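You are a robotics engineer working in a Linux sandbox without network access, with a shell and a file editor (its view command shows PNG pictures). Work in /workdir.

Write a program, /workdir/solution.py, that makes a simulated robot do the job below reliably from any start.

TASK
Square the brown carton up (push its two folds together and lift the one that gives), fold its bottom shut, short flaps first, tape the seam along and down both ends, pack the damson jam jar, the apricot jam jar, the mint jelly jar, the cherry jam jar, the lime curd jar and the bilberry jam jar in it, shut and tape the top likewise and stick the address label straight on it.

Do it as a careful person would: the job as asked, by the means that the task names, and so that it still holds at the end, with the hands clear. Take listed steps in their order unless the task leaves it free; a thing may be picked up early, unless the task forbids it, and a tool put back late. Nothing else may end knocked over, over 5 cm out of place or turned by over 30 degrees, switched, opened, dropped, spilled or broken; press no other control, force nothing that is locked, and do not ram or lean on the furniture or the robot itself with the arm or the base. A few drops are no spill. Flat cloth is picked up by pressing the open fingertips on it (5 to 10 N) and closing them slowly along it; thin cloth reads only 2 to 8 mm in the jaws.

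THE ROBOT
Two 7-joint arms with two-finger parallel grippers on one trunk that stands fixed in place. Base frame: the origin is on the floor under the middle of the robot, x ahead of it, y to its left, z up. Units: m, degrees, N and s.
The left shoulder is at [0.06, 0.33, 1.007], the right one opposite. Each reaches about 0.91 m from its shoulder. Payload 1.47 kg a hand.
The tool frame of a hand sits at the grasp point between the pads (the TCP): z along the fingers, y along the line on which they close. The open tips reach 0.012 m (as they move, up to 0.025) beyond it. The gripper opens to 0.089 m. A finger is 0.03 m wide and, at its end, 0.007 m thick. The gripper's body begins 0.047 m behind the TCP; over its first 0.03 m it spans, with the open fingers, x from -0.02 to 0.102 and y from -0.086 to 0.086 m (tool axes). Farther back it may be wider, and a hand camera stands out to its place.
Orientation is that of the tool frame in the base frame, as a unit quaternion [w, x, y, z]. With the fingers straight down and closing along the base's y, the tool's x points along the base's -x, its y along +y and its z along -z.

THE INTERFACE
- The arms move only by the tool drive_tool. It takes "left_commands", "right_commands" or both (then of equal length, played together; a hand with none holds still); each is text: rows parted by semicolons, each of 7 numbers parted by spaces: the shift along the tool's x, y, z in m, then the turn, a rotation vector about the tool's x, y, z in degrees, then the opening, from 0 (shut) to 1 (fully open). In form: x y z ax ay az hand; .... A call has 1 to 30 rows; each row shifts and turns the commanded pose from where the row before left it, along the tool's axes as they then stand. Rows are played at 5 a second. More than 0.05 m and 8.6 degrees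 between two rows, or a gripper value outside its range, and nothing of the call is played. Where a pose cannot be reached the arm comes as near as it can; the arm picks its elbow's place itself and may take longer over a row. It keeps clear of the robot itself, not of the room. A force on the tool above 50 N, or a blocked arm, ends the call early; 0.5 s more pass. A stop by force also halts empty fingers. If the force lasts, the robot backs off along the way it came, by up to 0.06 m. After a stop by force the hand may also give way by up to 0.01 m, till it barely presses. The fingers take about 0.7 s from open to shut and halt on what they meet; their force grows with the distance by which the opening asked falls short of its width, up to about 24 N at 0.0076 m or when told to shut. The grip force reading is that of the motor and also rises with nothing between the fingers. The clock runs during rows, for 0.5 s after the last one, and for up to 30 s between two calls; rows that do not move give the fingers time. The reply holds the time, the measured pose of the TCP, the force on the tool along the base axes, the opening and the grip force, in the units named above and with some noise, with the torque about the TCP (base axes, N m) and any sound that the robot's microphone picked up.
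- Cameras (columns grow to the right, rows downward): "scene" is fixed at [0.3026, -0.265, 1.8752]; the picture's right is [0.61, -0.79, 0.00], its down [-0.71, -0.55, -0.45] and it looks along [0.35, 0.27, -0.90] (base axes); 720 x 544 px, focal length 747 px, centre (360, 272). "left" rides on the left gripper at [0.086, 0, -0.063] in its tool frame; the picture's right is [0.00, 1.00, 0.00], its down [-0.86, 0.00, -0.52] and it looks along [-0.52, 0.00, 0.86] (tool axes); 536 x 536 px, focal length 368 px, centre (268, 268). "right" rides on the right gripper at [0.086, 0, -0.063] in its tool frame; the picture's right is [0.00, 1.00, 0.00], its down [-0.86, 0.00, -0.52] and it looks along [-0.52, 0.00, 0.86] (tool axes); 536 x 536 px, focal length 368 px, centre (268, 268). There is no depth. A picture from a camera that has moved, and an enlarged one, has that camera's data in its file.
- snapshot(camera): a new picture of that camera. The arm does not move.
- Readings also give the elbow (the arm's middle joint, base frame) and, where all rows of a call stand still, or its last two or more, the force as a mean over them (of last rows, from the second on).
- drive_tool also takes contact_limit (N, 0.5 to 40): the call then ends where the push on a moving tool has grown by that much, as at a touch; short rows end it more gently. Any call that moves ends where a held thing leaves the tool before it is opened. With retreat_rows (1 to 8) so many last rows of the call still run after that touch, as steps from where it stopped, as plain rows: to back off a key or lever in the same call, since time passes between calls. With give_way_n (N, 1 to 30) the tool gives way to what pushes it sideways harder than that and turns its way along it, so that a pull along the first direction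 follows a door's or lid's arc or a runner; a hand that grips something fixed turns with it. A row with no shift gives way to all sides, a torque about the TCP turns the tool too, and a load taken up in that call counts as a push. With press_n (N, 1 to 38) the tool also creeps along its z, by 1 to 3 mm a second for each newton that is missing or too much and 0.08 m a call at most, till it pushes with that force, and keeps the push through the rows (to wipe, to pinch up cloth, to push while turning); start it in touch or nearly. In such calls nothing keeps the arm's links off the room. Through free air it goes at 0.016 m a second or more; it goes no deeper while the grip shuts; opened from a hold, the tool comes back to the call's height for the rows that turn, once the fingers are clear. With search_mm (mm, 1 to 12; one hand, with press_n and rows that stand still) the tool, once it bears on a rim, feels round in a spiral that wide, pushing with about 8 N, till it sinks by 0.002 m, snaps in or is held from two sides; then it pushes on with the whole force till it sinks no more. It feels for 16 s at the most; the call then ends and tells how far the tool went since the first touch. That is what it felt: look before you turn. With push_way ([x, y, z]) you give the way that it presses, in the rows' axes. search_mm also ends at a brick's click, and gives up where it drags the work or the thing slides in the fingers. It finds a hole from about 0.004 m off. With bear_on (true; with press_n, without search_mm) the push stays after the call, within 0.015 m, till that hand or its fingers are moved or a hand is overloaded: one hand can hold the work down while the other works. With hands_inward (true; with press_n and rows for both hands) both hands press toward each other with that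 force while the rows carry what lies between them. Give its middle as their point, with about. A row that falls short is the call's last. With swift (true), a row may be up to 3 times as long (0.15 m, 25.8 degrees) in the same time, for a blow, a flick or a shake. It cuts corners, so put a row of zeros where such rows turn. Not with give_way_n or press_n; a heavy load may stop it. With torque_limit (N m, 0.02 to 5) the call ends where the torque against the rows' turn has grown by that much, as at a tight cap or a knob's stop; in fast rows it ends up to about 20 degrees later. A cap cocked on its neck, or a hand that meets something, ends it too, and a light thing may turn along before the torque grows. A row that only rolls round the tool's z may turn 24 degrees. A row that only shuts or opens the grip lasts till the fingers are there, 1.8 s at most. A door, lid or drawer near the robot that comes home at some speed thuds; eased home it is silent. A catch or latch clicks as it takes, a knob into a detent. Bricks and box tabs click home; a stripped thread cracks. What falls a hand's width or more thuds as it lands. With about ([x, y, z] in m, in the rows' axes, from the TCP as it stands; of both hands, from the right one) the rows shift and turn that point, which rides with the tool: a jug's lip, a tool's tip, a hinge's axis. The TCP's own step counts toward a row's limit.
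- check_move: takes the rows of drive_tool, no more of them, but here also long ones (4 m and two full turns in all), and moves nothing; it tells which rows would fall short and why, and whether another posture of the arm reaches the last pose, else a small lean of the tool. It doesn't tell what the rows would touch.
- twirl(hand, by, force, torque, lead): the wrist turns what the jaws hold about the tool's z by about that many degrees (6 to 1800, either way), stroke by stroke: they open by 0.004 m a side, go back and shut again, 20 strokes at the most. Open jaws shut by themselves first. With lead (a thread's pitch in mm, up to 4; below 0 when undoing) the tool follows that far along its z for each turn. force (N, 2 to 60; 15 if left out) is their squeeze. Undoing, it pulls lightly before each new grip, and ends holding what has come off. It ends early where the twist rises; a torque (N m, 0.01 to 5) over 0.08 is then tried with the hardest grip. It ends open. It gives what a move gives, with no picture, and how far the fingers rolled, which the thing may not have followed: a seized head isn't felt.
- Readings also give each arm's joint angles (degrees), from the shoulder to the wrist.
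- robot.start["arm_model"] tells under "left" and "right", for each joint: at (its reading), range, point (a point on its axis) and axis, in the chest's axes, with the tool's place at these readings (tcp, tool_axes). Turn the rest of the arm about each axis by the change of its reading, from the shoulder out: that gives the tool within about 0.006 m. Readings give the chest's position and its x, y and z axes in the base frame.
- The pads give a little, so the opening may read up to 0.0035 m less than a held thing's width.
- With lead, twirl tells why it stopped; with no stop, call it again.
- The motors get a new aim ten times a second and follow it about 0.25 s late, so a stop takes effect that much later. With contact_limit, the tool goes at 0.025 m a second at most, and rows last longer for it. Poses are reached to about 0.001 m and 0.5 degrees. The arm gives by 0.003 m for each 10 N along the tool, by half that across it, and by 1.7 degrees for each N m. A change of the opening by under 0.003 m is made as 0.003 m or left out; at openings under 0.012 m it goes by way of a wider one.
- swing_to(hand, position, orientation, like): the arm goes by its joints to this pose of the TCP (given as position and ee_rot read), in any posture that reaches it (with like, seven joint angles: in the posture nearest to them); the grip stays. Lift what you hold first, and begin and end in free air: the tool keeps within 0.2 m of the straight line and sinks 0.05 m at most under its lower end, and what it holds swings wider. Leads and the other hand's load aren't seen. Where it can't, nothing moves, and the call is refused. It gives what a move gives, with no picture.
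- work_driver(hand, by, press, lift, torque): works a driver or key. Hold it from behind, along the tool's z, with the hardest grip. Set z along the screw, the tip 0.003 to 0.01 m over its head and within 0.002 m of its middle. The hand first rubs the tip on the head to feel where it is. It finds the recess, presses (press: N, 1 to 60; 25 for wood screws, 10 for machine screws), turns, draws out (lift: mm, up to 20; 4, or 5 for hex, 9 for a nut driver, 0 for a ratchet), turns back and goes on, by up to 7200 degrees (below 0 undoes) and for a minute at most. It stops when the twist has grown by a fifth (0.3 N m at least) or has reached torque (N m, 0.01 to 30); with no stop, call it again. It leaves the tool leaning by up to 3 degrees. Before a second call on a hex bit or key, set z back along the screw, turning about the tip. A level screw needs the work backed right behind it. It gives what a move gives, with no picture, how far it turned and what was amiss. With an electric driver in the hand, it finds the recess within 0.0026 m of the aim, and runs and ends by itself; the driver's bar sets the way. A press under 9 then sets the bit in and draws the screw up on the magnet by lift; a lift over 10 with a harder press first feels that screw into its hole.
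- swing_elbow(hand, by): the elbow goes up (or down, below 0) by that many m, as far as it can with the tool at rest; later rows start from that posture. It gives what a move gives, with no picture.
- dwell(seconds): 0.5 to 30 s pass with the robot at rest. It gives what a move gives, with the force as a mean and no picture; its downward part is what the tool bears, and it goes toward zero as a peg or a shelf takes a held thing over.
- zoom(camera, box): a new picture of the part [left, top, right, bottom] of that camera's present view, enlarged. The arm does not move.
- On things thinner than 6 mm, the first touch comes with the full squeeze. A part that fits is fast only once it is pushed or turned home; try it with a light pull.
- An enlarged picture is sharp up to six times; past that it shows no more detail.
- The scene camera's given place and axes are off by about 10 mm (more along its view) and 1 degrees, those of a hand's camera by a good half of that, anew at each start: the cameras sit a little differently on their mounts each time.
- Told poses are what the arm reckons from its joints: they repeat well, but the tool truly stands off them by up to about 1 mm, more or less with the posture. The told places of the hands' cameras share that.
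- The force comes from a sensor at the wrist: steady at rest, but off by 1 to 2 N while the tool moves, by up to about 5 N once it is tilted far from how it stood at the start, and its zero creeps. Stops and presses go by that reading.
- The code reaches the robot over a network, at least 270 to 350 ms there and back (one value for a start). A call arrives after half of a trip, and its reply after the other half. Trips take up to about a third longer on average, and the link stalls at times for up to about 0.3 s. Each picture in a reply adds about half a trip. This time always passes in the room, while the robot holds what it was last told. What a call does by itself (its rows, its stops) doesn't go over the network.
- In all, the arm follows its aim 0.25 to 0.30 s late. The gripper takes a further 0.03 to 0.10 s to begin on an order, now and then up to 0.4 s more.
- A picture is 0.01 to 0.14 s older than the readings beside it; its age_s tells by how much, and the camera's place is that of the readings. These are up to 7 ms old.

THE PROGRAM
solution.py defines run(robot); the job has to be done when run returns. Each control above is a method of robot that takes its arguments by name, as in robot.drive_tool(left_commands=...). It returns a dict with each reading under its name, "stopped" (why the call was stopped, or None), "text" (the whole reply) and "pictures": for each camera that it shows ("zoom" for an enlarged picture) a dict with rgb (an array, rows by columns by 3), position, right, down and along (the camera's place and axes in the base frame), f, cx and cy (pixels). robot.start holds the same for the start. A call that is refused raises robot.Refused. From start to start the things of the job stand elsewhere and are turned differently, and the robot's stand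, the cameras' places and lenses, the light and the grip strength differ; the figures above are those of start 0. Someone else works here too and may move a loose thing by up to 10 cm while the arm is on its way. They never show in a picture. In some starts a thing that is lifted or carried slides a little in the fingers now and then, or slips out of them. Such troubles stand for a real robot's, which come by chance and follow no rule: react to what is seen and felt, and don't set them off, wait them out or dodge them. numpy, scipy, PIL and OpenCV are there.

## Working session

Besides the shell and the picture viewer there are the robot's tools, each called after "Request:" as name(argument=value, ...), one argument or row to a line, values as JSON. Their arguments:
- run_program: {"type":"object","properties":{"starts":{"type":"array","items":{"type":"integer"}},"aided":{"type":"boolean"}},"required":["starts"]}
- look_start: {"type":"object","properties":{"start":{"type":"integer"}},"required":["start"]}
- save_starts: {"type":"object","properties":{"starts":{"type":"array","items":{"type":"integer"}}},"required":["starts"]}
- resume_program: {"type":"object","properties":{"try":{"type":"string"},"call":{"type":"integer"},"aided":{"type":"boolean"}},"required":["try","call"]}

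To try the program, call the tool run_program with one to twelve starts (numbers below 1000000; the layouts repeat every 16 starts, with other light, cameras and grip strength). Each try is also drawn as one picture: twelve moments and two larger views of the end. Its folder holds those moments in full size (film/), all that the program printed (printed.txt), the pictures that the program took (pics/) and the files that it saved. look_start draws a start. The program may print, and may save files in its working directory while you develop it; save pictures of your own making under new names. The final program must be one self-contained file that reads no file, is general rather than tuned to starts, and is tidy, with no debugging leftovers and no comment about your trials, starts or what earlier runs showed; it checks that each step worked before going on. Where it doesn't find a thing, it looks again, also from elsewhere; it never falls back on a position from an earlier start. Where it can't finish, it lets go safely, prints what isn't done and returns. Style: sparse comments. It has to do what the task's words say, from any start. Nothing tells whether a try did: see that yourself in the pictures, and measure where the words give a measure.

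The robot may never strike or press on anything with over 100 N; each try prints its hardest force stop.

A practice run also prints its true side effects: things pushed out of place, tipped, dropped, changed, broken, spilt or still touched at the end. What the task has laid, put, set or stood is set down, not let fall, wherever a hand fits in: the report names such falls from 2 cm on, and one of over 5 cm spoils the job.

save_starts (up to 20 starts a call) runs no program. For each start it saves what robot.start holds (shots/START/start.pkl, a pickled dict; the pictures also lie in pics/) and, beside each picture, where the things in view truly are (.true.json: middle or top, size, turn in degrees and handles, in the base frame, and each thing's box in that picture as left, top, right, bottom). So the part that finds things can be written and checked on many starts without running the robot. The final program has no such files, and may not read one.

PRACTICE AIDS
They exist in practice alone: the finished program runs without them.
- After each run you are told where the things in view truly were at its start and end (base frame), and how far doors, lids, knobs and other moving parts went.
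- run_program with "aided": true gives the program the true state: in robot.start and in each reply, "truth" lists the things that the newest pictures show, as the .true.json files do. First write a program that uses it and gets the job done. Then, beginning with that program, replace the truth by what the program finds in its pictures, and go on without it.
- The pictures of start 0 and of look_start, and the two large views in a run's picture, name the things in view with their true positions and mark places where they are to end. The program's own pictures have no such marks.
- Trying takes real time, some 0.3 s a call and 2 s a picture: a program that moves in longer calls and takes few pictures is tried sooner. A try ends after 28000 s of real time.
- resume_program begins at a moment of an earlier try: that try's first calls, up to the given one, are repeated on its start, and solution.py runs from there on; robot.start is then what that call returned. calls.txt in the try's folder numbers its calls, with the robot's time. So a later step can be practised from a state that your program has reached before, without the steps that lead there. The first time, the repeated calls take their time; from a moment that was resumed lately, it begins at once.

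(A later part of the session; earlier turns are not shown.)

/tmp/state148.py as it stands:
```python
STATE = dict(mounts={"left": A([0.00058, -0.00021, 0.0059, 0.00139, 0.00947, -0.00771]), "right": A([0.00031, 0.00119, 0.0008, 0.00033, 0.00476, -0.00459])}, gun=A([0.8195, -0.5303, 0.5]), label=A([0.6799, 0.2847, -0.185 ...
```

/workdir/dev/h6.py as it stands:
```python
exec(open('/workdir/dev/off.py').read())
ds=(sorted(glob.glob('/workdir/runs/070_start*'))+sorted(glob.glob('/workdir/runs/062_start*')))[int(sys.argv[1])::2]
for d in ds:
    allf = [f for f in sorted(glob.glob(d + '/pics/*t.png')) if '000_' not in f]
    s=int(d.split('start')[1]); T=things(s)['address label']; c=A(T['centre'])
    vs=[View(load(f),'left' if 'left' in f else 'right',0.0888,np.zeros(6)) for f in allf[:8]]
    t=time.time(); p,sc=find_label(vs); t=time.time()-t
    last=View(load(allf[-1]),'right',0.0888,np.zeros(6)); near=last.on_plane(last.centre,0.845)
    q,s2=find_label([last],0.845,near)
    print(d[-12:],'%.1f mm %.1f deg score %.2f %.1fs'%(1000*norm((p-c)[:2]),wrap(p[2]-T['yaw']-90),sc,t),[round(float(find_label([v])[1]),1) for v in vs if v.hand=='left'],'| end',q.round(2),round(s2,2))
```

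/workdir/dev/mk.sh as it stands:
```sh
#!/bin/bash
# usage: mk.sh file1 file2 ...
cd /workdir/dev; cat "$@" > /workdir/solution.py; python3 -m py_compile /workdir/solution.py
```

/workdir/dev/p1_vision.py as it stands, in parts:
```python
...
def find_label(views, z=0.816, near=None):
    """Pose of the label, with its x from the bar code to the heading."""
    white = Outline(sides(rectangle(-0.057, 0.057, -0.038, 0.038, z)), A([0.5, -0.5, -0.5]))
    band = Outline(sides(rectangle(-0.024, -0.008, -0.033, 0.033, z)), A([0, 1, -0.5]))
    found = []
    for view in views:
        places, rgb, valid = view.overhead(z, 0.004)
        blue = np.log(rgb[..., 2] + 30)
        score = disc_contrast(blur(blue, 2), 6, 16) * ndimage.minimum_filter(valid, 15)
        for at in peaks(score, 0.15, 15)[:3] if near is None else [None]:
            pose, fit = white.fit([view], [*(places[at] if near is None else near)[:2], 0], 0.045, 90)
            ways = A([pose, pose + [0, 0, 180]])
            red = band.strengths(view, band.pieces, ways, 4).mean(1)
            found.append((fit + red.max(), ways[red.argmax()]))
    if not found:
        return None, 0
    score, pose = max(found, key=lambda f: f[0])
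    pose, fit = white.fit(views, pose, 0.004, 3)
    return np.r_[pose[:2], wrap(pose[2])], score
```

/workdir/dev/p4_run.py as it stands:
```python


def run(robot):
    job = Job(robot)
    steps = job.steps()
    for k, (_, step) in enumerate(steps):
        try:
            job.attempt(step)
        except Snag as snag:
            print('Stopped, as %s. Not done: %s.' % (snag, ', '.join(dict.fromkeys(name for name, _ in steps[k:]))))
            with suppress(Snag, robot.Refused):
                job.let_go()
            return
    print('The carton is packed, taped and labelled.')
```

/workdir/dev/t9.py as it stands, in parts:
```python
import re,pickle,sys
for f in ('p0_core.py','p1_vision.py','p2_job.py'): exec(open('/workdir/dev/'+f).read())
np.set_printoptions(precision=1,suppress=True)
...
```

```bash
cd /workdir/dev; python3 - <<'EOF'
s=open('p1_vision.py').read()
a='''            pose, fit = white.fit([view], [*(places[at] if near is None else near)[:2], 0], 0.045, 90)
'''
b='''            middle = places[at] if near is None else near
            pose, fit = max((white.fit([view], [*middle[:2], yaw], 0.045, 23) for yaw in (-45, 0, 45, 90)), key=lambda f: f[1])
'''
assert a in s
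open('p1_vision.py','w').write(s.replace(a,b))
EOF
for k in 0 1; do OMP_NUM_THREADS=1 timeout 200 python3 -u h6.py $k > /tmp/h6_$k.txt 2>&1 & done; wait; cat /tmp/h6_?.txt; ./mk.sh p0_core.py p1_vision.py p2_job.py x12.py /tmp/state148.py x15.py
```

```text
070_start140 1.6 mm 0.6 deg score 1.51 1.8s [1.5, 1.5, 1.5, 1.5] | end [  0.66  -0.38 135.  ] 0.0
070_start142 3.7 mm -0.2 deg score 1.62 2.2s [1.6, 1.6, 1.6, 1.6] | end [  0.6    0.05 -14.19] 1.6
070_start144 5.0 mm 1.3 deg score 1.58 1.8s [1.5, 1.5, 1.6, 1.5] | end [  0.59   0.06 -13.54] 1.53
070_start146 6.2 mm -1.8 deg score 1.57 2.0s [1.5, 1.5, 0.7, 1.6] | end [  0.54   0.06 -14.91] 1.45
070_start148 1.9 mm 0.9 deg score 1.50 2.3s [1.4, 1.5, 0.3, 1.5] | end [  0.59   0.06 -14.01] 1.52
070_start150 5.7 mm 2.0 deg score 1.50 2.2s [1.3, 1.4, 1.5, 1.3] | end [  0.54   0.06 -15.35] 1.53
062_start128 2.4 mm -0.1 deg score 1.60 1.9s [1.6, 1.6, 1.6, 1.6] | end [  0.79  -0.33 -11.12] 0.25
062_start130 4.7 mm 1.1 deg score 1.58 2.0s [1.5, 1.6, 0.8, 1.6] | end [  0.55   0.05 -15.02] 1.45
062_start132 7.0 mm -0.5 deg score 1.56 2.1s [1.5, 1.5, 0.9, 1.6] | end [  0.59   0.05 -15.09] 1.52
062_start134 10.1 mm -0.3 deg score 1.57 2.0s [1.5, 1.5, 0.8, 1.6] | end [  0.54   0.06 -14.73] 1.4
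062_start136 4.5 mm 1.3 deg score 1.48 2.0s [1.4, 1.4, 1.5, 1.4] | end [  0.54   0.05 -14.3 ] 1.45
062_start138 6.3 mm 0.6 deg score 1.49 1.8s [1.4, 1.5, 1.5, 1.5] | end [  0.54   0.06 -14.63] 1.48
070_start141 1.7 mm 0.1 deg score 1.46 2.0s [1.4, 1.5, 1.4, 1.4] | end [  0.55   0.06 -16.14] 1.36
070_start143 5.8 mm -1.8 deg score 1.56 2.2s [1.6, 1.5, 0.9, 1.6] | end [  0.55   0.06 -14.81] 1.57
070_start145 3.9 mm 0.3 deg score 1.46 2.0s [1.4, 1.5, 0.8, 1.5] | end [  0.55   0.06 -14.41] 1.56
070_start147 4.6 mm -1.5 deg score 1.58 1.9s [1.5, 1.6, 0.0, 1.5] | end [  0.56   0.06 -16.69] 1.49
070_start149 3.6 mm 1.2 deg score 1.41 2.1s [1.4, 1.4, 1.4, 1.4] | end [  0.54   0.07 -13.39] 1.53
070_start151 5.1 mm 0.8 deg score 1.46 2.1s [1.4, 1.5, 0.8, 1.4] | end [  0.55   0.06 -14.48] 1.19
062_start129 4.1 mm -0.3 deg score 1.46 2.2s [1.4, 1.5, 0.7, 1.4] | end [  0.55   0.06 -14.08] 1.41
062_start131 0.2 mm -0.0 deg score 1.37 2.3s [1.3, 1.4, 1.1, 1.3] | end [  0.55   0.05 -15.39] 1.21
062_start133 1.9 mm -0.4 deg score 1.59 2.1s [1.6, 1.6, 1.6, 1.6] | end [ 0.51  0.41 -1.99] 1.0
062_start135 1.7 mm -1.5 deg score 1.48 1.9s [1.4, 1.5, 1.5, 1.5] | end [  0.55   0.05 -15.21] 1.27
062_start137 7.4 mm 1.1 deg score 1.54 1.9s [1.5, 1.5, 1.5, 1.5] | end [  0.54   0.05 -14.16] 1.47
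062_start139 5.3 mm 0.9 deg score 1.47 1.7s [1.4, 1.4, 1.5, 1.4] | end [  0.65   0.42 -90.41] 0.25
```

Request:
resume_program(
  try="080_start148",
  call=89,
)

```text
start 148: the program ran to its end; ended at 283 s after 44 calls; force stops 0; side effects: none; picture: runs/081_start148/film.png
truly, at the start (base frame, m): brown carton middle [0.655, -0.015, 0.742], turned -90.0 degrees; damson jam jar middle [0.535, 0.164, 0.772], turned -124.0 degrees; brown carton inside top [0.61, -0.015, 0.828], turned -90.0 degrees; apricot jam jar middle [0.837, 0.034, 0.772], turned 15.0 degrees; mint jelly jar middle [0.839, -0.064, 0.772], turned 158.0 degrees; cherry jam jar middle [0.583, -0.373, 0.772], turned 162.0 degrees; lime curd jar middle [0.667, -0.371, 0.772], turned 56.0 degrees; bilberry jam jar middle [0.812, -0.361, 0.772], turned -153.0 degrees; address label middle [0.68, 0.285, 0.816], turned -90.0 degrees; brown carton left bottom flap middle [0.565, 0.02, 0.749], turned to 0.0 degrees (shut 90.0, open 0.0); brown carton front bottom flap middle [0.561, -0.015, 0.742], turned to 0.0 degrees (shut 90.0, open 0.0); brown carton left wall middle [0.655, 0.02, 0.749], turned to 2.0 degrees (shut 90.0, open 0.0); brown carton back bottom flap middle [0.561, -0.185, 0.752], turned to 0.0 degrees (shut 90.0, open 0.0); label feeder middle [0.706, 0.285, 0.777], turned -90.0 degrees
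truly, at the end (base frame, m): brown carton middle [0.655, -0.015, 0.742], turned -90.0 degrees; damson jam jar middle [0.53, 0.276, 0.772], turned -111.0 degrees; brown carton inside top [0.61, -0.015, 0.828], turned -90.0 degrees; cherry jam jar middle [0.565, -0.391, 0.772], turned 160.0 degrees; lime curd jar middle [0.659, -0.607, 0.772], turned 51.0 degrees; bilberry jam jar middle [0.554, -0.594, 0.772], turned 180.0 degrees; address label middle [0.68, 0.285, 0.816], turned -90.0 degrees; brown carton back bottom flap middle [0.561, -0.185, 0.752], turned to 0.0 degrees (shut 90.0, open 0.0)
truly, parts that move: brown carton left bottom flap turns from 90 (shut) to 0 (open) degrees: 0 at the start, 0 to 0 on the way, 0 at the end; brown carton front bottom flap turns from 90 (shut) to 0 (open) degrees: 0 at the start, 0 to 0 on the way, 0 at the end; brown carton left wall turns from 90 (shut) to 0 (open) degrees: 2 at the start, 2 to 2 on the way, 2 at the end; brown carton back bottom flap turns from 90 (shut) to 0 (open) degrees: 0 at the start, 0 to 0 on the way, 0 at the end; brown carton back wall turns from 90 (shut) to 0 (open) degrees: 178 at the start, 178 to 178 on the way, 178 at the end; brown carton back top flap turns from 90 (shut) to 0 (open) degrees: 0 at the start, 0 to 0 on the way, 0 at the end; brown carton left top flap turns from 90 (shut) to 0 (open) degrees: 0 at the start, 0 to 0 on the way, 0 at the end; brown carton front top flap turns from 90 (shut) to 0 (open) degrees: 0 at the start, 0 to 0 on the way, 0 at the end
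jars stand
```

```bash
cd /workdir/dev; grep -n "close_on\|grip:\|set_down\|pick_jar\|insist\|leave" ../runs/081_start148/log.txt | cut -c1-175 | tail -12; for f in p0_core p1_vision p2_job; do cp $f.py $f.v11; done; ./mk.sh p0_core.py p1_vision.py p2_job.py p4_run.py; cp ../solution.py final_082.py; python3 -m pyflakes ../solution.py 2>&1 | head; python3 - <<'EOF'
import ast,re
s=open('/workdir/solution.py').read()
t=ast.parse(s)
names=[n.name for n in ast.walk(t) if isinstance(n,(ast.FunctionDef,ast.ClassDef))]+[x.id for n in t.body if isinstance(n,ast.Assign) for g in n.targets for x in ast.walk(g) if isinstance(x,ast.Name)]
print('unused:',[n for n in set(names) if len(re.findall(r'\b%s\b'%n,s))<2], len(s.splitlines()), max(map(len,s.splitlines())))
EOF
grep -n "open(\|print(\|truth" ../solution.py
```

```text
17:t=228 drive ['insist:295'] sim 8.8 wall 16.3 r [ 0.779 -0.053  0.842] F[-0.2 -0.3 -0.9] J[ 19  53   4  94   3 -26  -4] E[ 0.31 -0.24  1.14] o76 None
18:t=228 snaps ['pick_jar:1262'] sim 0.0 wall 1.6 None
19:t=229 drive ['close_on:1272'] sim 1.9 wall 2.2 r [ 0.823 -0.037  0.814] F[-0.6 -0.2 -0.7] J[ 20  64   3  76   3 -20  -4] E[ 0.33 -0.23  1.09] o76 None
20:t=233 drive ['close_on:1273'] sim 3.2 wall 3.9 r [ 0.868 -0.02   0.786] F[-0.6 -0.4 -0.6] J[21 82  2 47  3 -8 -4] E[ 0.34 -0.22  1.  ] o76 None
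21:t=235 drive ['grip:259'] sim 2.2 wall 3.5 r [ 0.868 -0.02   0.786] F[-0.3 -0.7 -0.5] J[21 82  2 47  3 -8 -4] E[ 0.34 -0.22  1.  ] o50 None
23:t=242 drive ['insist:295'] sim 5.4 wall 10.2 r [ 0.505 -0.725  0.874] F[ 0.  -0.2 -2. ] J[-25  28 -20 138  -8 -45  13] E[ 0.22 -0.42  1.24] o49 None
24:t=243 drive ['set_down:1286'] sim 1.3 wall 2.2 r [ 0.506 -0.725  0.815] F[ 0.  -0.5 -1.8] J[-26  40 -18 134  -6 -53  14] E[ 0.26 -0.45  1.2 ] o49 None
25:t=246 drive ['set_down:1287'] sim 2.3 wall 4.6 r [ 0.506 -0.725  0.788] F[-0.1 -0.5 -0.5] J[-27  45 -17 132  -5 -56  15] E[ 0.27 -0.45  1.18] o49 stopped in row 7 (right ha
27:t=249 drive ['leave:1299'] sim 1.4 wall 2.9 r [ 0.441 -0.668  0.837] F[-0.1  0.  -0.1] J[-23  30 -19 152  -4 -61  11] E[ 0.23 -0.42  1.24] o64 None
python3.13: No module named pyflakes
unused: [] 1822 150
1795:                print('At %.0f s: %s.' % (self.arms.last['clock'], snag))
1818:            print('Stopped, as %s. Not done: %s.' % (snag, ', '.join(dict.fromkeys(name for name, _ in steps[k:]))))
1822:    print('The carton is packed, taped and labelled.')
```

Request:
run_program(
  starts=[152,153,154,155,156,157,158,159,160,161,162,163],
)

```text
start 152: the program ran to its end; ended at 1060 s after 411 calls; force stops 0; side effects: none; picture: runs/082_start152/film.png
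truly, at the start (base frame, m): brown carton middle [0.596, 0.074, 0.742], turned -75.0 degrees; damson jam jar middle [0.456, 0.206, 0.772], turned 66.0 degrees; brown carton inside top [0.553, 0.062, 0.828], turned -75.0 degrees; apricot jam jar middle [0.463, 0.293, 0.772], turned -164.0 degrees; mint jelly jar middle [0.437, 0.375, 0.772], turned -40.0 degrees; cherry jam jar middle [0.458, -0.276, 0.772], turned -75.0 degrees; lime curd jar middle [0.561, -0.321, 0.772], turned -91.0 degrees; bilberry jam jar middle [0.751, -0.314, 0.772], turned -21.0 degrees; address label middle [0.599, 0.351, 0.816], turned -114.0 degrees; brown carton back bottom flap middle [0.55, -0.115, 0.752], turned to 0.0 degrees (shut 90.0, open 0.0); brown carton right bottom flap middle [0.563, -0.148, 0.745], turned to -0.0 degrees (shut 90.0, open 0.0); brown carton back wall middle [0.641, -0.09, 0.752], turned to 178.0 degrees (shut 90.0, open 0.0); brown carton front bottom flap middle [0.506, 0.049, 0.742], turned to 0.0 degrees (shut 90.0, open 0.0); brown carton left bottom flap middle [0.5, 0.084, 0.749], turned to 0.0 degrees (shut 90.0, open 0.0); red tape gun middle [0.578, -0.435, 0.769], turned 0.0 degrees; label feeder middle [0.623, 0.341, 0.777], turned -114.0 degrees
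truly, at the end (base frame, m): brown carton middle [0.53, -0.074, 0.792], turned 165.0 degrees; address label middle [0.547, 0.056, 0.845], turned -106.0 degrees; brown carton right top flap middle [0.478, 0.028, 0.839], turned to 89.8 degrees (shut 90.0, open 0.0); brown carton back top flap middle [0.568, 0.051, 0.843], turned to 90.0 degrees (shut 90.0, open 0.0); brown carton front top flap middle [0.541, -0.033, 0.843], turned to 90.0 degrees (shut 90.0, open 0.0); brown carton left top flap middle [0.631, -0.01, 0.839], turned to 89.8 degrees (shut 90.0, open 0.0); brown carton right wall middle [0.436, 0.04, 0.792], turned to 91.6 degrees (shut 90.0, open 0.0); brown carton back wall middle [0.579, 0.092, 0.792], turned to 88.4 degrees (shut 90.0, open 0.0); brown carton left wall middle [0.672, -0.022, 0.792], turned to 91.6 degrees (shut 90.0, open 0.0); label feeder middle [0.623, 0.341, 0.777], turned -114.0 degrees; leaflet middle [0.879, -0.02, 0.873], turned -76.0 degrees
truly, parts that move: brown carton back bottom flap turns from 90 (shut) to 0 (open) degrees: 0 at the start, -33.1 to 90.3 on the way, 90 at the end; brown carton right bottom flap turns from 90 (shut) to 0 (open) degrees: -0 at the start, -0 to 97.3 on the way, 89.7 at the end; brown carton back wall turns from 90 (shut) to 0 (open) degrees: 178 at the start, 45.3 to 178 on the way, 88.4 at the end; brown carton front bottom flap turns from 90 (shut) to 0 (open) degrees: 0 at the start, -33.1 to 90.3 on the way, 90 at the end; brown carton left bottom flap turns from 90 (shut) to 0 (open) degrees: 0 at the start, 0 to 90.9 on the way, 89.7 at the end; brown carton back top flap turns from 90 (shut) to 0 (open) degrees: 0 at the start, -32.2 to 90.3 on the way, 90 at the end; brown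 carton left wall turns from 90 (shut) to 0 (open) degrees: 2 at the start, 2 to 110.6 on the way, 91.6 at the end; brown carton left top flap turns from 90 (shut) to 0 (open) degrees: 0 at the start, -0.5 to 96.4 on the way, 89.8 at the end
At 65 s: a thing slipped out of the right hand.
At 718 s: a thing slipped out of the right hand.
The carton is packed, taped and labelled.

start 153: the program ran to its end; ended at 1339 s after 516 calls; force stops 0; side effects: none; picture: runs/082_start153/film.png
truly, at the start (base frame, m): brown carton middle [0.555, 0.035, 0.742], turned -90.0 degrees; damson jam jar middle [0.459, 0.311, 0.772], turned 0.0 degrees; brown carton inside top [0.51, 0.035, 0.828], turned -90.0 degrees; apricot jam jar middle [0.512, 0.218, 0.772], turned 157.0 degrees; mint jelly jar middle [0.405, 0.188, 0.772], turned -2.0 degrees; cherry jam jar middle [0.609, -0.313, 0.772], turned 14.0 degrees; lime curd jar middle [0.738, -0.115, 0.772], turned -150.0 degrees; bilberry jam jar middle [0.737, -0.283, 0.772], turned 7.0 degrees; address label middle [0.58, 0.335, 0.816], turned -90.0 degrees; label feeder middle [0.606, 0.335, 0.777], turned -90.0 degrees; brown carton back bottom flap middle [0.461, -0.135, 0.752], turned to 0.0 degrees (shut 90.0, open 0.0); brown carton back wall middle [0.555, -0.135, 0.752], turned to 178.0 degrees (shut 90.0, open 0.0); brown carton left bottom flap middle [0.465, 0.07, 0.749], turned to 0.0 degrees (shut 90.0, open 0.0); brown carton left wall middle [0.555, 0.07, 0.749], turned to 2.0 degrees (shut 90.0, open 0.0); brown carton back top flap middle [0.649, -0.135, 0.752], turned to 0.0 degrees (shut 90.0, open 0.0); brown carton front bottom flap middle [0.461, 0.035, 0.742], turned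 to 0.0 degrees (shut 90.0, open 0.0)
truly, at the end (base frame, m): brown carton middle [0.531, -0.077, 0.792], turned 165.0 degrees; address label middle [0.55, 0.053, 0.845], turned -106.0 degrees; brown carton right top flap middle [0.479, 0.025, 0.839], turned to 89.9 degrees (shut 90.0, open 0.0); brown carton back top flap middle [0.568, 0.048, 0.843], turned to 90.1 degrees (shut 90.0, open 0.0); brown carton front top flap middle [0.542, -0.036, 0.843], turned to 90.2 degrees (shut 90.0, open 0.0); brown carton left top flap middle [0.632, -0.013, 0.839], turned to 89.9 degrees (shut 90.0, open 0.0); brown carton right wall middle [0.437, 0.037, 0.792], turned to 91.3 degrees (shut 90.0, open 0.0); brown carton back wall middle [0.579, 0.09, 0.792], turned to 88.7 degrees (shut 90.0, open 0.0); brown carton back bottom flap middle [0.568, 0.048, 0.742], turned to 90.0 degrees (shut 90.0, open 0.0); brown carton left wall middle [0.673, -0.025, 0.792], turned to 91.3 degrees (shut 90.0, open 0.0); label feeder middle [0.606, 0.335, 0.777], turned -90.0 degrees
truly, parts that move: brown carton back bottom flap turns from 90 (shut) to 0 (open) degrees: 0 at the start, -32.8 to 90.3 on the way, 90 at the end; brown carton back wall turns from 90 (shut) to 0 (open) degrees: 178 at the start, 45 to 178 on the way, 88.7 at the end; brown carton left bottom flap turns from 90 (shut) to 0 (open) degrees: 0 at the start, 0 to 94.3 on the way, 89.7 at the end; brown carton left wall turns from 90 (shut) to 0 (open) degrees: 2 at the start, 2 to 109.1 on the way, 91.3 at the end; brown carton back top flap turns from 90 (shut) to 0 (open) degrees: 0 at the start, -32.6 to 90.3 on the way, 90.1 at the end; brown carton front bottom flap turns from 90 (shut) to 0 (open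) degrees: 0 at the start, -32.9 to 90.3 on the way, 90 at the end; brown carton front top flap turns from 90 (shut) to 0 (open) degrees: 0 at the start, -32.9 to 90.3 on the way, 90.2 at the end; brown carton right wall turns from 90 (shut) to 0 (open) degrees: 2 at the start, 2 to 135 on the way, 91.3 at the end
At 928 s: a thing slipped out of the right hand.
At 1001 s: a thing slipped out of the right hand.
The carton is packed, taped and labelled.

start 154: the program ran to its end; ended at 1021 s after 393 calls; force stops 0; side effects: none; picture: runs/082_start154/film.png
truly, at the start (base frame, m): brown carton middle [0.649, 0.024, 0.742], turned -95.0 degrees; damson jam jar middle [0.504, 0.217, 0.772], turned -12.0 degrees; brown carton inside top [0.605, 0.028, 0.828], turned -95.0 degrees; apricot jam jar middle [0.839, 0.051, 0.772], turned -109.0 degrees; mint jelly jar middle [0.814, 0.159, 0.772], turned 132.0 degrees; cherry jam jar middle [0.493, -0.321, 0.772], turned 57.0 degrees; lime curd jar middle [0.667, -0.305, 0.772], turned -4.0 degrees; bilberry jam jar middle [0.835, -0.071, 0.772], turned -32.0 degrees; address label middle [0.532, 0.356, 0.816], turned -90.0 degrees; brown carton left bottom flap middle [0.563, 0.067, 0.749], turned to 0.0 degrees (shut 90.0, open 0.0); brown carton front bottom flap middle [0.556, 0.033, 0.742], turned to 0.0 degrees (shut 90.0, open 0.0); label feeder middle [0.558, 0.356, 0.777], turned -90.0 degrees; brown carton back bottom flap middle [0.541, -0.137, 0.752], turned to 0.0 degrees (shut 90.0, open 0.0); brown carton right bottom flap middle [0.542, -0.172, 0.745], turned to -0.0 degrees (shut 90.0, open 0.0); brown carton left wall middle [0.653, 0.059, 0.749], turned to 2.0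 degrees (shut 90.0, open 0.0); brown carton back wall middle [0.634, -0.145, 0.752], turned to 178.0 degrees (shut 90.0, open 0.0)
truly, at the end (base frame, m): brown carton middle [0.527, -0.072, 0.792], turned 164.0 degrees; address label middle [0.549, 0.058, 0.845], turned -105.0 degrees; brown carton right top flap middle [0.476, 0.031, 0.839], turned to 89.8 degrees (shut 90.0, open 0.0); brown carton back top flap middle [0.567, 0.052, 0.843], turned to 90.0 degrees (shut 90.0, open 0.0); brown carton front top flap middle [0.538, -0.03, 0.843], turned to 90.0 degrees (shut 90.0, open 0.0); brown carton left top flap middle [0.628, -0.009, 0.839], turned to 89.8 degrees (shut 90.0, open 0.0); brown carton right wall middle [0.435, 0.045, 0.792], turned to 91.5 degrees (shut 90.0, open 0.0); brown carton back wall middle [0.578, 0.094, 0.792], turned to 88.5 degrees (shut 90.0, open 0.0); brown carton left wall middle [0.67, -0.022, 0.792], turned to 91.5 degrees (shut 90.0, open 0.0); label feeder middle [0.558, 0.356, 0.777], turned -90.0 degrees
truly, parts that move: brown carton left bottom flap turns from 90 (shut) to 0 (open) degrees: 0 at the start, 0 to 94.9 on the way, 89.7 at the end; brown carton front bottom flap turns from 90 (shut) to 0 (open) degrees: 0 at the start, -33.4 to 90.3 on the way, 90 at the end; brown carton back bottom flap turns from 90 (shut) to 0 (open) degrees: 0 at the start, -32.2 to 90.3 on the way, 90 at the end; brown carton right bottom flap turns from 90 (shut) to 0 (open) degrees: -0 at the start, -0 to 95.7 on the way, 89.7 at the end; brown carton left wall turns from 90 (shut) to 0 (open) degrees: 2 at the start, 2 to 110.1 on the way, 91.5 at the end; brown carton back wall turns from 90 (shut) to 0 (open) degrees: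 178 at the start, 45 to 178 on the way, 88.5 at the end; brown carton back top flap turns from 90 (shut) to 0 (open) degrees: 0 at the start, -33.4 to 90.3 on the way, 90 at the end; brown carton right wall turns from 90 (shut) to 0 (open) degrees: 2 at the start, 2 to 135 on the way, 91.5 at the end
The carton is packed, taped and labelled.

start 155: the program ran to its end; ended at 1305 s after 530 calls; force stops 0; side effects: none; picture: runs/082_start155/film.png
truly, at the start (base frame, m): brown carton middle [0.579, 0.151, 0.742], turned -79.0 degrees; damson jam jar middle [0.482, 0.353, 0.772], turned 134.0 degrees; brown carton inside top [0.535, 0.142, 0.828], turned -79.0 degrees; apricot jam jar middle [0.813, 0.154, 0.772], turned 55.0 degrees; mint jelly jar middle [0.773, 0.297, 0.772], turned 29.0 degrees; cherry jam jar middle [0.471, -0.196, 0.772], turned 80.0 degrees; lime curd jar middle [0.692, -0.223, 0.772], turned -71.0 degrees; bilberry jam jar middle [0.772, -0.194, 0.772], turned -4.0 degrees; address label middle [0.619, 0.427, 0.816], turned -89.0 degrees; brown carton left bottom flap middle [0.484, 0.168, 0.749], turned to 0.0 degrees (shut 90.0, open 0.0); brown carton back bottom flap middle [0.52, -0.034, 0.752], turned to 0.0 degrees (shut 90.0, open 0.0); brown carton left wall middle [0.572, 0.186, 0.749], turned to 2.0 degrees (shut 90.0, open 0.0); brown carton front bottom flap middle [0.487, 0.133, 0.742], turned to 0.0 degrees (shut 90.0, open 0.0); label feeder middle [0.645, 0.427, 0.777], turned -89.0 degrees; brown carton back wall middle [0.612, -0.015, 0.752], turned to 178.0 degrees (shut 90.0, open 0.0); brown carton left top flap middle [0.66, 0.203, 0.749], turned to 0.0 degrees (shut 90.0, open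 0.0)
truly, at the end (base frame, m): brown carton middle [0.53, -0.073, 0.792], turned 166.0 degrees; address label middle [0.546, 0.057, 0.845], turned -105.0 degrees; brown carton right top flap middle [0.476, 0.029, 0.839], turned to 89.7 degrees (shut 90.0, open 0.0); brown carton back top flap middle [0.565, 0.052, 0.843], turned to 90.0 degrees (shut 90.0, open 0.0); brown carton front top flap middle [0.54, -0.031, 0.843], turned to 90.0 degrees (shut 90.0, open 0.0); brown carton left top flap middle [0.629, -0.007, 0.839], turned to 89.7 degrees (shut 90.0, open 0.0); brown carton right wall middle [0.434, 0.04, 0.792], turned to 91.3 degrees (shut 90.0, open 0.0); brown carton back wall middle [0.576, 0.094, 0.792], turned to 88.7 degrees (shut 90.0, open 0.0); brown carton left wall middle [0.671, -0.019, 0.792], turned to 91.3 degrees (shut 90.0, open 0.0); label feeder middle [0.645, 0.427, 0.777], turned -89.0 degrees
truly, parts that move: brown carton left bottom flap turns from 90 (shut) to 0 (open) degrees: 0 at the start, 0 to 90.4 on the way, 89.7 at the end; brown carton back bottom flap turns from 90 (shut) to 0 (open) degrees: 0 at the start, -32.6 to 90.3 on the way, 90 at the end; brown carton left wall turns from 90 (shut) to 0 (open) degrees: 2 at the start, 2 to 110.6 on the way, 91.3 at the end; brown carton front bottom flap turns from 90 (shut) to 0 (open) degrees: 0 at the start, -33.7 to 90.3 on the way, 90 at the end; brown carton back wall turns from 90 (shut) to 0 (open) degrees: 178 at the start, 45.2 to 178 on the way, 88.7 at the end; brown carton left top flap turns from 90 (shut) to 0 (open) degrees: 0 at the start, -0.1 to 96.6 on the way, 89.7 at the end; brown carton back top flap turns from 90 (shut) to 0 (open) degrees: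 0 at the start, -33.5 to 90.3 on the way, 90 at the end; brown carton front top flap turns from 90 (shut) to 0 (open) degrees: 0 at the start, -32.5 to 90.3 on the way, 90 at the end
At 148 s: something is in the way of the left hand.
At 450 s: the tape gun has slid in the fingers.
At 770 s: a thing slipped out of the left hand.
At 1067 s: the tape gun has slid in the fingers.
The carton is packed, taped and labelled.

start 156: the program ran to its end; ended at 1071 s after 439 calls; force stops 0; side effects: none; picture: runs/082_start156/film.png
truly, at the start (base frame, m): brown carton middle [0.665, 0.073, 0.742], turned -89.0 degrees; damson jam jar middle [0.608, 0.275, 0.772], turned -130.0 degrees; brown carton inside top [0.621, 0.073, 0.828], turned -89.0 degrees; apricot jam jar middle [0.443, 0.223, 0.772], turned 60.0 degrees; mint jelly jar middle [0.73, 0.318, 0.772], turned -174.0 degrees; cherry jam jar middle [0.529, -0.245, 0.772], turned 107.0 degrees; lime curd jar middle [0.609, -0.259, 0.772], turned -66.0 degrees; bilberry jam jar middle [0.759, -0.239, 0.772], turned 138.0 degrees; address label middle [0.56, 0.422, 0.816], turned -74.0 degrees; brown carton left bottom flap middle [0.575, 0.107, 0.749], turned to 0.0 degrees (shut 90.0, open 0.0); brown carton back bottom flap middle [0.573, -0.098, 0.752], turned to 0.0 degrees (shut 90.0, open 0.0); label feeder middle [0.585, 0.429, 0.777], turned -74.0 degrees; brown carton right bottom flap middle [0.578, -0.133, 0.745], turned to -0.0 degrees (shut 90.0, open 0.0); brown carton front bottom flap middle [0.571, 0.072, 0.742], turned to 0.0 degrees (shut 90.0, open 0.0); brown carton left wall middle [0.665, 0.108, 0.749], turned to 2.0 degrees (shut 90.0, open 0.0)
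truly, at the end (base frame, m): brown carton middle [0.532, -0.076, 0.792], turned 165.0 degrees; address label middle [0.55, 0.053, 0.845], turned -105.0 degrees; brown carton right top flap middle [0.48, 0.027, 0.839], turned to 89.9 degrees (shut 90.0, open 0.0); brown carton back top flap middle [0.569, 0.05, 0.843], turned to 90.1 degrees (shut 90.0, open 0.0); brown carton front top flap middle [0.543, -0.034, 0.843], turned to 90.2 degrees (shut 90.0, open 0.0); brown carton left top flap middle [0.632, -0.011, 0.839], turned to 89.9 degrees (shut 90.0, open 0.0); brown carton right wall middle [0.438, 0.039, 0.792], turned to 91.2 degrees (shut 90.0, open 0.0); brown carton back wall middle [0.58, 0.091, 0.792], turned to 88.8 degrees (shut 90.0, open 0.0); brown carton left wall middle [0.674, -0.023, 0.792], turned to 91.2 degrees (shut 90.0, open 0.0); label feeder middle [0.585, 0.429, 0.777], turned -74.0 degrees
truly, parts that move: brown carton left bottom flap turns from 90 (shut) to 0 (open) degrees: 0 at the start, -0.2 to 90 on the way, 89.7 at the end; brown carton back bottom flap turns from 90 (shut) to 0 (open) degrees: 0 at the start, -31.8 to 90.3 on the way, 90 at the end; brown carton right bottom flap turns from 90 (shut) to 0 (open) degrees: -0 at the start, -0 to 94.9 on the way, 89.7 at the end; brown carton front bottom flap turns from 90 (shut) to 0 (open) degrees: 0 at the start, -32.5 to 90.3 on the way, 90 at the end; brown carton left wall turns from 90 (shut) to 0 (open) degrees: 2 at the start, 2 to 106.4 on the way, 91.2 at the end; brown carton back wall turns from 90 (shut) to 0 (open) degrees: 178 at the start, 45.7 to 178 on the way, 88.8 at the end; brown carton back top flap turns from 90 (shut) to 0 (open) degrees: 0 at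 the start, -32.8 to 90.3 on the way, 90.1 at the end; brown carton left top flap turns from 90 (shut) to 0 (open) degrees: 0 at the start, -1.5 to 93.4 on the way, 89.9 at the end
At 199 s: the carton does not open.
The carton is packed, taped and labelled.

start 157: the program ran to its end; ended at 1040 s after 419 calls; force stops 0; side effects: none; picture: runs/082_start157/film.png
truly, at the start (base frame, m): brown carton middle [0.57, 0.071, 0.742], turned -103.0 degrees; damson jam jar middle [0.462, 0.268, 0.772], turned -76.0 degrees; brown carton inside top [0.527, 0.081, 0.828], turned -103.0 degrees; apricot jam jar middle [0.466, 0.367, 0.772], turned 3.0 degrees; mint jelly jar middle [0.599, 0.276, 0.772], turned 33.0 degrees; cherry jam jar middle [0.434, -0.227, 0.772], turned -77.0 degrees; lime curd jar middle [0.552, -0.25, 0.772], turned -89.0 degrees; bilberry jam jar middle [0.695, -0.234, 0.772], turned -123.0 degrees; address label middle [0.654, 0.401, 0.816], turned -65.0 degrees; brown carton back bottom flap middle [0.44, -0.073, 0.752], turned to 0.0 degrees (shut 90.0, open 0.0); brown carton back wall middle [0.532, -0.094, 0.752], turned to 178.0 degrees (shut 90.0, open 0.0); brown carton left bottom flap middle [0.491, 0.126, 0.749], turned to 0.0 degrees (shut 90.0, open 0.0); brown carton front bottom flap middle [0.479, 0.093, 0.742], turned to 0.0 degrees (shut 90.0, open 0.0); brown carton back top flap middle [0.623, -0.116, 0.752], turned to 0.0 degrees (shut 90.0, open 0.0); brown carton left wall middle [0.578, 0.105, 0.749], turned to 2.0 degrees (shut 90.0, open 0.0); brown carton front top flap middle [0.662, 0.05, 0.742], turned to 0.0 degrees (shut 90.0, open 0.0)
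truly, at the end (base frame, m): brown carton middle [0.528, -0.072, 0.792], turned 166.0 degrees; address label middle [0.545, 0.058, 0.845], turned -104.0 degrees; brown carton right top flap middle [0.475, 0.03, 0.839], turned to 89.8 degrees (shut 90.0, open 0.0); brown carton back top flap middle [0.565, 0.053, 0.843], turned to 90.0 degrees (shut 90.0, open 0.0); brown carton front top flap middle [0.538, -0.03, 0.843], turned to 90.0 degrees (shut 90.0, open 0.0); brown carton left top flap middle [0.628, -0.007, 0.839], turned to 89.8 degrees (shut 90.0, open 0.0); brown carton right wall middle [0.434, 0.042, 0.792], turned to 91.7 degrees (shut 90.0, open 0.0); brown carton back wall middle [0.576, 0.095, 0.792], turned to 88.3 degrees (shut 90.0, open 0.0); brown carton left wall middle [0.67, -0.019, 0.792], turned to 91.7 degrees (shut 90.0, open 0.0); leaflet middle [0.853, -0.099, 0.873], turned -90.0 degrees; label feeder middle [0.678, 0.412, 0.777], turned -65.0 degrees
truly, parts that move: brown carton back bottom flap turns from 90 (shut) to 0 (open) degrees: 0 at the start, -32.8 to 90.3 on the way, 90 at the end; brown carton back wall turns from 90 (shut) to 0 (open) degrees: 178 at the start, 45.3 to 178 on the way, 88.3 at the end; brown carton left bottom flap turns from 90 (shut) to 0 (open) degrees: 0 at the start, -0.1 to 95.7 on the way, 89.7 at the end; brown carton front bottom flap turns from 90 (shut) to 0 (open) degrees: 0 at the start, -33.2 to 90.3 on the way, 90 at the end; brown carton back top flap turns from 90 (shut) to 0 (open) degrees: 0 at the start, -32.6 to 90.3 on the way, 90 at the end; brown carton left wall turns from 90 (shut) to 0 (open) degrees: 2 at the start, 2 to 109.7 on the way, 91.7 at the end; brown carton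 front top flap turns from 90 (shut) to 0 (open) degrees: 0 at the start, -32.6 to 90.3 on the way, 90 at the end; brown carton left top flap turns from 90 (shut) to 0 (open) degrees: 0 at the start, -1.4 to 96.5 on the way, 89.8 at the end
At 550 s: a thing slipped out of the left hand.
The carton is packed, taped and labelled.

start 158: the program ran to its end; ended at 1205 s after 483 calls; force stops 0; side effects: none; picture: runs/082_start158/film.png
truly, at the start (base frame, m): brown carton middle [0.655, 0.035, 0.742], turned -90.0 degrees; damson jam jar middle [0.528, 0.241, 0.772], turned 87.0 degrees; brown carton inside top [0.61, 0.035, 0.828], turned -90.0 degrees; apricot jam jar middle [0.599, 0.222, 0.772], turned -2.0 degrees; mint jelly jar middle [0.785, 0.188, 0.772], turned 79.0 degrees; cherry jam jar middle [0.505, -0.293, 0.772], turned -119.0 degrees; lime curd jar middle [0.726, -0.298, 0.772], turned 7.0 degrees; bilberry jam jar middle [0.837, -0.241, 0.772], turned -175.0 degrees; address label middle [0.68, 0.335, 0.816], turned -90.0 degrees; brown carton left bottom flap middle [0.565, 0.07, 0.749], turned to 0.0 degrees (shut 90.0, open 0.0); brown carton back bottom flap middle [0.561, -0.135, 0.752], turned to 0.0 degrees (shut 90.0, open 0.0); brown carton front bottom flap middle [0.561, 0.035, 0.742], turned to 0.0 degrees (shut 90.0, open 0.0); brown carton back wall middle [0.655, -0.135, 0.752], turned to 178.0 degrees (shut 90.0, open 0.0); brown carton left wall middle [0.655, 0.07, 0.749], turned to 2.0 degrees (shut 90.0, open 0.0); label feeder middle [0.706, 0.335, 0.777], turned -90.0 degrees
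truly, at the end (base frame, m): brown carton middle [0.577, -0.074, 0.792], turned 166.0 degrees; address label middle [0.593, 0.058, 0.845], turned -105.0 degrees; brown carton right top flap middle [0.525, 0.028, 0.839], turned to 89.7 degrees (shut 90.0, open 0.0); brown carton back top flap middle [0.615, 0.051, 0.843], turned to 90.0 degrees (shut 90.0, open 0.0); brown carton front top flap middle [0.588, -0.032, 0.843], turned to 90.0 degrees (shut 90.0, open 0.0); brown carton left top flap middle [0.678, -0.008, 0.839], turned to 89.7 degrees (shut 90.0, open 0.0); brown carton right wall middle [0.483, 0.04, 0.792], turned to 91.8 degrees (shut 90.0, open 0.0); brown carton back wall middle [0.625, 0.093, 0.792], turned to 88.2 degrees (shut 90.0, open 0.0); brown carton back bottom flap middle [0.615, 0.051, 0.742], turned to 90.0 degrees (shut 90.0, open 0.0); brown carton left wall middle [0.719, -0.02, 0.792], turned to 91.8 degrees (shut 90.0, open 0.0); label feeder middle [0.706, 0.335, 0.777], turned -90.0 degrees
truly, parts that move: brown carton left bottom flap turns from 90 (shut) to 0 (open) degrees: 0 at the start, 0 to 94.4 on the way, 89.7 at the end; brown carton back bottom flap turns from 90 (shut) to 0 (open) degrees: 0 at the start, -32.5 to 90.3 on the way, 90 at the end; brown carton front bottom flap turns from 90 (shut) to 0 (open) degrees: 0 at the start, -32.6 to 90.3 on the way, 90 at the end; brown carton back wall turns from 90 (shut) to 0 (open) degrees: 178 at the start, 45 to 178 on the way, 88.2 at the end; brown carton left wall turns from 90 (shut) to 0 (open) degrees: 2 at the start, 2 to 105.9 on the way, 91.8 at the end; brown carton back top flap turns from 90 (shut) to 0 (open) degrees: 0 at the start, -32.9 to 90.3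 on the way, 90 at the end; brown carton right bottom flap turns from 90 (shut) to 0 (open) degrees: -0 at the start, -0 to 96.1 on the way, 89.7 at the end; brown carton left top flap turns from 90 (shut) to 0 (open) degrees: 0 at the start, -1.2 to 95.6 on the way, 89.7 at the end
At 158 s: the left hand missed its grip.
At 270 s: the carton does not open.
The carton is packed, taped and labelled.

start 159: the program ran to its end; ended at 999 s after 389 calls; force stops 0; side effects: none; picture: runs/082_start159/film.png
truly, at the start (base frame, m): brown carton middle [0.552, -0.015, 0.742], turned -77.0 degrees; damson jam jar middle [0.462, 0.17, 0.772], turned 173.0 degrees; brown carton inside top [0.508, -0.025, 0.828], turned -77.0 degrees; apricot jam jar middle [0.43, 0.307, 0.772], turned -110.0 degrees; mint jelly jar middle [0.575, 0.191, 0.772], turned 106.0 degrees; cherry jam jar middle [0.477, -0.378, 0.772], turned -1.0 degrees; lime curd jar middle [0.599, -0.358, 0.772], turned -30.0 degrees; bilberry jam jar middle [0.761, -0.145, 0.772], turned -76.0 degrees; address label middle [0.701, 0.287, 0.816], turned -127.0 degrees; brown carton back bottom flap middle [0.499, -0.202, 0.752], turned to 0.0 degrees (shut 90.0, open 0.0); brown carton back wall middle [0.59, -0.181, 0.752], turned to 178.0 degrees (shut 90.0, open 0.0); brown carton front bottom flap middle [0.46, -0.036, 0.742], turned to 0.0 degrees (shut 90.0, open 0.0); brown carton left bottom flap middle [0.456, -0.001, 0.749], turned to 0.0 degrees (shut 90.0, open 0.0); brown carton left wall middle [0.544, 0.019, 0.749], turned to 2.0 degrees (shut 90.0, open 0.0); brown carton back top flap middle [0.681, -0.159, 0.752], turned to 0.0 degrees (shut 90.0, open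 0.0); red tape gun middle [0.578, -0.485, 0.769], turned 0.0 degrees
truly, at the end (base frame, m): brown carton middle [0.531, -0.074, 0.792], turned 165.0 degrees; address label middle [0.551, 0.056, 0.845], turned -105.0 degrees; brown carton right top flap middle [0.48, 0.028, 0.839], turned to 89.8 degrees (shut 90.0, open 0.0); brown carton back top flap middle [0.57, 0.051, 0.843], turned to 90.0 degrees (shut 90.0, open 0.0); brown carton front top flap middle [0.543, -0.032, 0.843], turned to 90.0 degrees (shut 90.0, open 0.0); brown carton left top flap middle [0.633, -0.01, 0.839], turned to 89.8 degrees (shut 90.0, open 0.0); brown carton right wall middle [0.439, 0.041, 0.792], turned to 91.5 degrees (shut 90.0, open 0.0); brown carton back wall middle [0.581, 0.092, 0.792], turned to 88.5 degrees (shut 90.0, open 0.0); brown carton left wall middle [0.674, -0.023, 0.792], turned to 91.5 degrees (shut 90.0, open 0.0); label feeder middle [0.722, 0.271, 0.777], turned -127.0 degrees
truly, parts that move: brown carton back bottom flap turns from 90 (shut) to 0 (open) degrees: 0 at the start, -33.5 to 90.3 on the way, 90 at the end; brown carton back wall turns from 90 (shut) to 0 (open) degrees: 178 at the start, 45.6 to 178 on the way, 88.5 at the end; brown carton front bottom flap turns from 90 (shut) to 0 (open) degrees: 0 at the start, -33.5 to 90.3 on the way, 90 at the end; brown carton left bottom flap turns from 90 (shut) to 0 (open) degrees: 0 at the start, -0.1 to 96.6 on the way, 89.7 at the end; brown carton left wall turns from 90 (shut) to 0 (open) degrees: 2 at the start, 2 to 109.1 on the way, 91.5 at the end; brown carton back top flap turns from 90 (shut) to 0 (open) degrees: 0 at the start, -33.1 to 90.3 on the way, 90 at the end; brown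 carton front top flap turns from 90 (shut) to 0 (open) degrees: 0 at the start, -32.6 to 90.3 on the way, 90 at the end; brown carton right bottom flap turns from 90 (shut) to 0 (open) degrees: -0 at the start, -0 to 96.8 on the way, 89.7 at the end
At 64 s: the right hand missed its grip.
The carton is packed, taped and labelled.

start 160: the program ran to its end; ended at 1027 s after 394 calls; force stops 0; side effects: none; picture: runs/082_start160/film.png
truly, at the start (base frame, m): damson jam jar middle [0.541, 0.4, 0.772], turned -57.0 degrees; brown carton inside top [0.614, 0.098, 0.828], turned -103.0 degrees; apricot jam jar middle [0.628, 0.28, 0.772], turned 77.0 degrees; mint jelly jar middle [0.796, 0.273, 0.772], turned -26.0 degrees; cherry jam jar middle [0.567, -0.23, 0.772], turned -108.0 degrees; lime curd jar middle [0.673, -0.253, 0.772], turned -77.0 degrees; bilberry jam jar middle [0.878, -0.228, 0.772], turned 134.0 degrees; address label middle [0.658, 0.421, 0.816], turned -83.0 degrees; brown carton back bottom flap middle [0.529, -0.057, 0.752], turned to 0.0 degrees (shut 90.0, open 0.0); brown carton right bottom flap middle [0.525, -0.092, 0.745], turned to -0.0 degrees (shut 90.0, open 0.0); brown carton back wall middle [0.621, -0.078, 0.752], turned to 178.0 degrees (shut 90.0, open 0.0); brown carton front bottom flap middle [0.566, 0.108, 0.742], turned to 0.0 degrees (shut 90.0, open 0.0); brown carton back top flap middle [0.712, -0.099, 0.752], turned to 0.0 degrees (shut 90.0, open 0.0); brown carton left bottom flap middle [0.578, 0.142, 0.749], turned to 0.0 degrees (shut 90.0, open 0.0); brown carton left wall middle [0.666, 0.122, 0.749], turned to 2.0 degrees (shut 90.0, open 0.0)
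truly, at the end (base frame, m): brown carton middle [0.579, -0.073, 0.792], turned 166.0 degrees; address label middle [0.595, 0.059, 0.845], turned -103.0 degrees; brown carton back top flap middle [0.614, 0.053, 0.843], turned to 90.0 degrees (shut 90.0, open 0.0); brown carton right top flap middle [0.525, 0.03, 0.839], turned to 89.7 degrees (shut 90.0, open 0.0); brown carton front top flap middle [0.59, -0.031, 0.843], turned to 90.0 degrees (shut 90.0, open 0.0); brown carton left top flap middle [0.678, -0.008, 0.839], turned to 89.7 degrees (shut 90.0, open 0.0); brown carton right wall middle [0.484, 0.041, 0.792], turned to 90.9 degrees (shut 90.0, open 0.0); brown carton back wall middle [0.625, 0.095, 0.792], turned to 89.1 degrees (shut 90.0, open 0.0); brown carton left wall middle [0.72, -0.019, 0.792], turned to 90.9 degrees (shut 90.0, open 0.0); label feeder middle [0.684, 0.424, 0.777], turned -83.0 degrees
truly, parts that move: brown carton back bottom flap turns from 90 (shut) to 0 (open) degrees: 0 at the start, -32.5 to 90.3 on the way, 90 at the end; brown carton right bottom flap turns from 90 (shut) to 0 (open) degrees: -0 at the start, -0 to 96.2 on the way, 89.7 at the end; brown carton back wall turns from 90 (shut) to 0 (open) degrees: 178 at the start, 45 to 178 on the way, 89.1 at the end; brown carton front bottom flap turns from 90 (shut) to 0 (open) degrees: 0 at the start, -33.4 to 90.3 on the way, 90 at the end; brown carton back top flap turns from 90 (shut) to 0 (open) degrees: 0 at the start, -32.2 to 90.3 on the way, 90 at the end; brown carton left bottom flap turns from 90 (shut) to 0 (open) degrees: 0 at the start, 0 to 95.7 on the way, 89.7 at the end; brown carton left wall turns from 90 (shut) to 0 (open) degrees: 2 at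 the start, 2 to 109 on the way, 90.9 at the end; brown carton left top flap turns from 90 (shut) to 0 (open) degrees: 0 at the start, -1.4 to 94.5 on the way, 89.7 at the end
The carton is packed, taped and labelled.

start 161: the program ran to its end; ended at 1158 s after 457 calls; force stops 0; side effects: none; picture: runs/082_start161/film.png
truly, at the start (base frame, m): brown carton middle [0.505, 0.085, 0.742], turned -90.0 degrees; damson jam jar middle [0.394, 0.266, 0.772], turned 67.0 degrees; brown carton inside top [0.46, 0.085, 0.828], turned -90.0 degrees; apricot jam jar middle [0.384, 0.352, 0.772], turned -103.0 degrees; mint jelly jar middle [0.735, 0.234, 0.772], turned -107.0 degrees; cherry jam jar middle [0.406, -0.235, 0.772], turned -34.0 degrees; lime curd jar middle [0.529, -0.245, 0.772], turned -70.0 degrees; bilberry jam jar middle [0.682, -0.224, 0.772], turned -173.0 degrees; address label middle [0.532, 0.303, 0.816], turned -107.0 degrees; label feeder middle [0.557, 0.296, 0.777], turned -107.0 degrees; brown carton back wall middle [0.505, -0.085, 0.752], turned to 178.0 degrees (shut 90.0, open 0.0); brown carton back bottom flap middle [0.411, -0.085, 0.752], turned to 0.0 degrees (shut 90.0, open 0.0); brown carton right wall middle [0.505, -0.12, 0.745], turned to 2.0 degrees (shut 90.0, open 0.0); brown carton right bottom flap middle [0.415, -0.12, 0.745], turned to -0.0 degrees (shut 90.0, open 0.0); brown carton back top flap middle [0.599, -0.085, 0.752], turned to 0.0 degrees (shut 90.0, open 0.0); brown carton right top flap middle [0.595, -0.12, 0.745], turned to -0.0 degrees (shut 90.0, open 0.0)
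truly, at the end (base frame, m): brown carton middle [0.532, -0.07, 0.792], turned 166.0 degrees; address label middle [0.55, 0.062, 0.845], turned -105.0 degrees; brown carton back top flap middle [0.568, 0.055, 0.843], turned to 90.0 degrees (shut 90.0, open 0.0); brown carton right top flap middle [0.478, 0.031, 0.839], turned to 89.8 degrees (shut 90.0, open 0.0); brown carton front top flap middle [0.542, -0.028, 0.843], turned to 90.0 degrees (shut 90.0, open 0.0); brown carton left top flap middle [0.632, -0.004, 0.839], turned to 89.8 degrees (shut 90.0, open 0.0); brown carton right wall middle [0.437, 0.043, 0.792], turned to 91.6 degrees (shut 90.0, open 0.0); brown carton back wall middle [0.578, 0.097, 0.792], turned to 88.4 degrees (shut 90.0, open 0.0); brown carton back bottom flap middle [0.568, 0.055, 0.742], turned to 90.0 degrees (shut 90.0, open 0.0); brown carton left wall middle [0.673, -0.016, 0.792], turned to 91.6 degrees (shut 90.0, open 0.0); brown carton front bottom flap middle [0.542, -0.028, 0.742], turned to 90.0 degrees (shut 90.0, open 0.0); label feeder middle [0.557, 0.296, 0.777], turned -107.0 degrees; leaflet middle [0.879, -0.078, 0.873], turned -97.0 degrees
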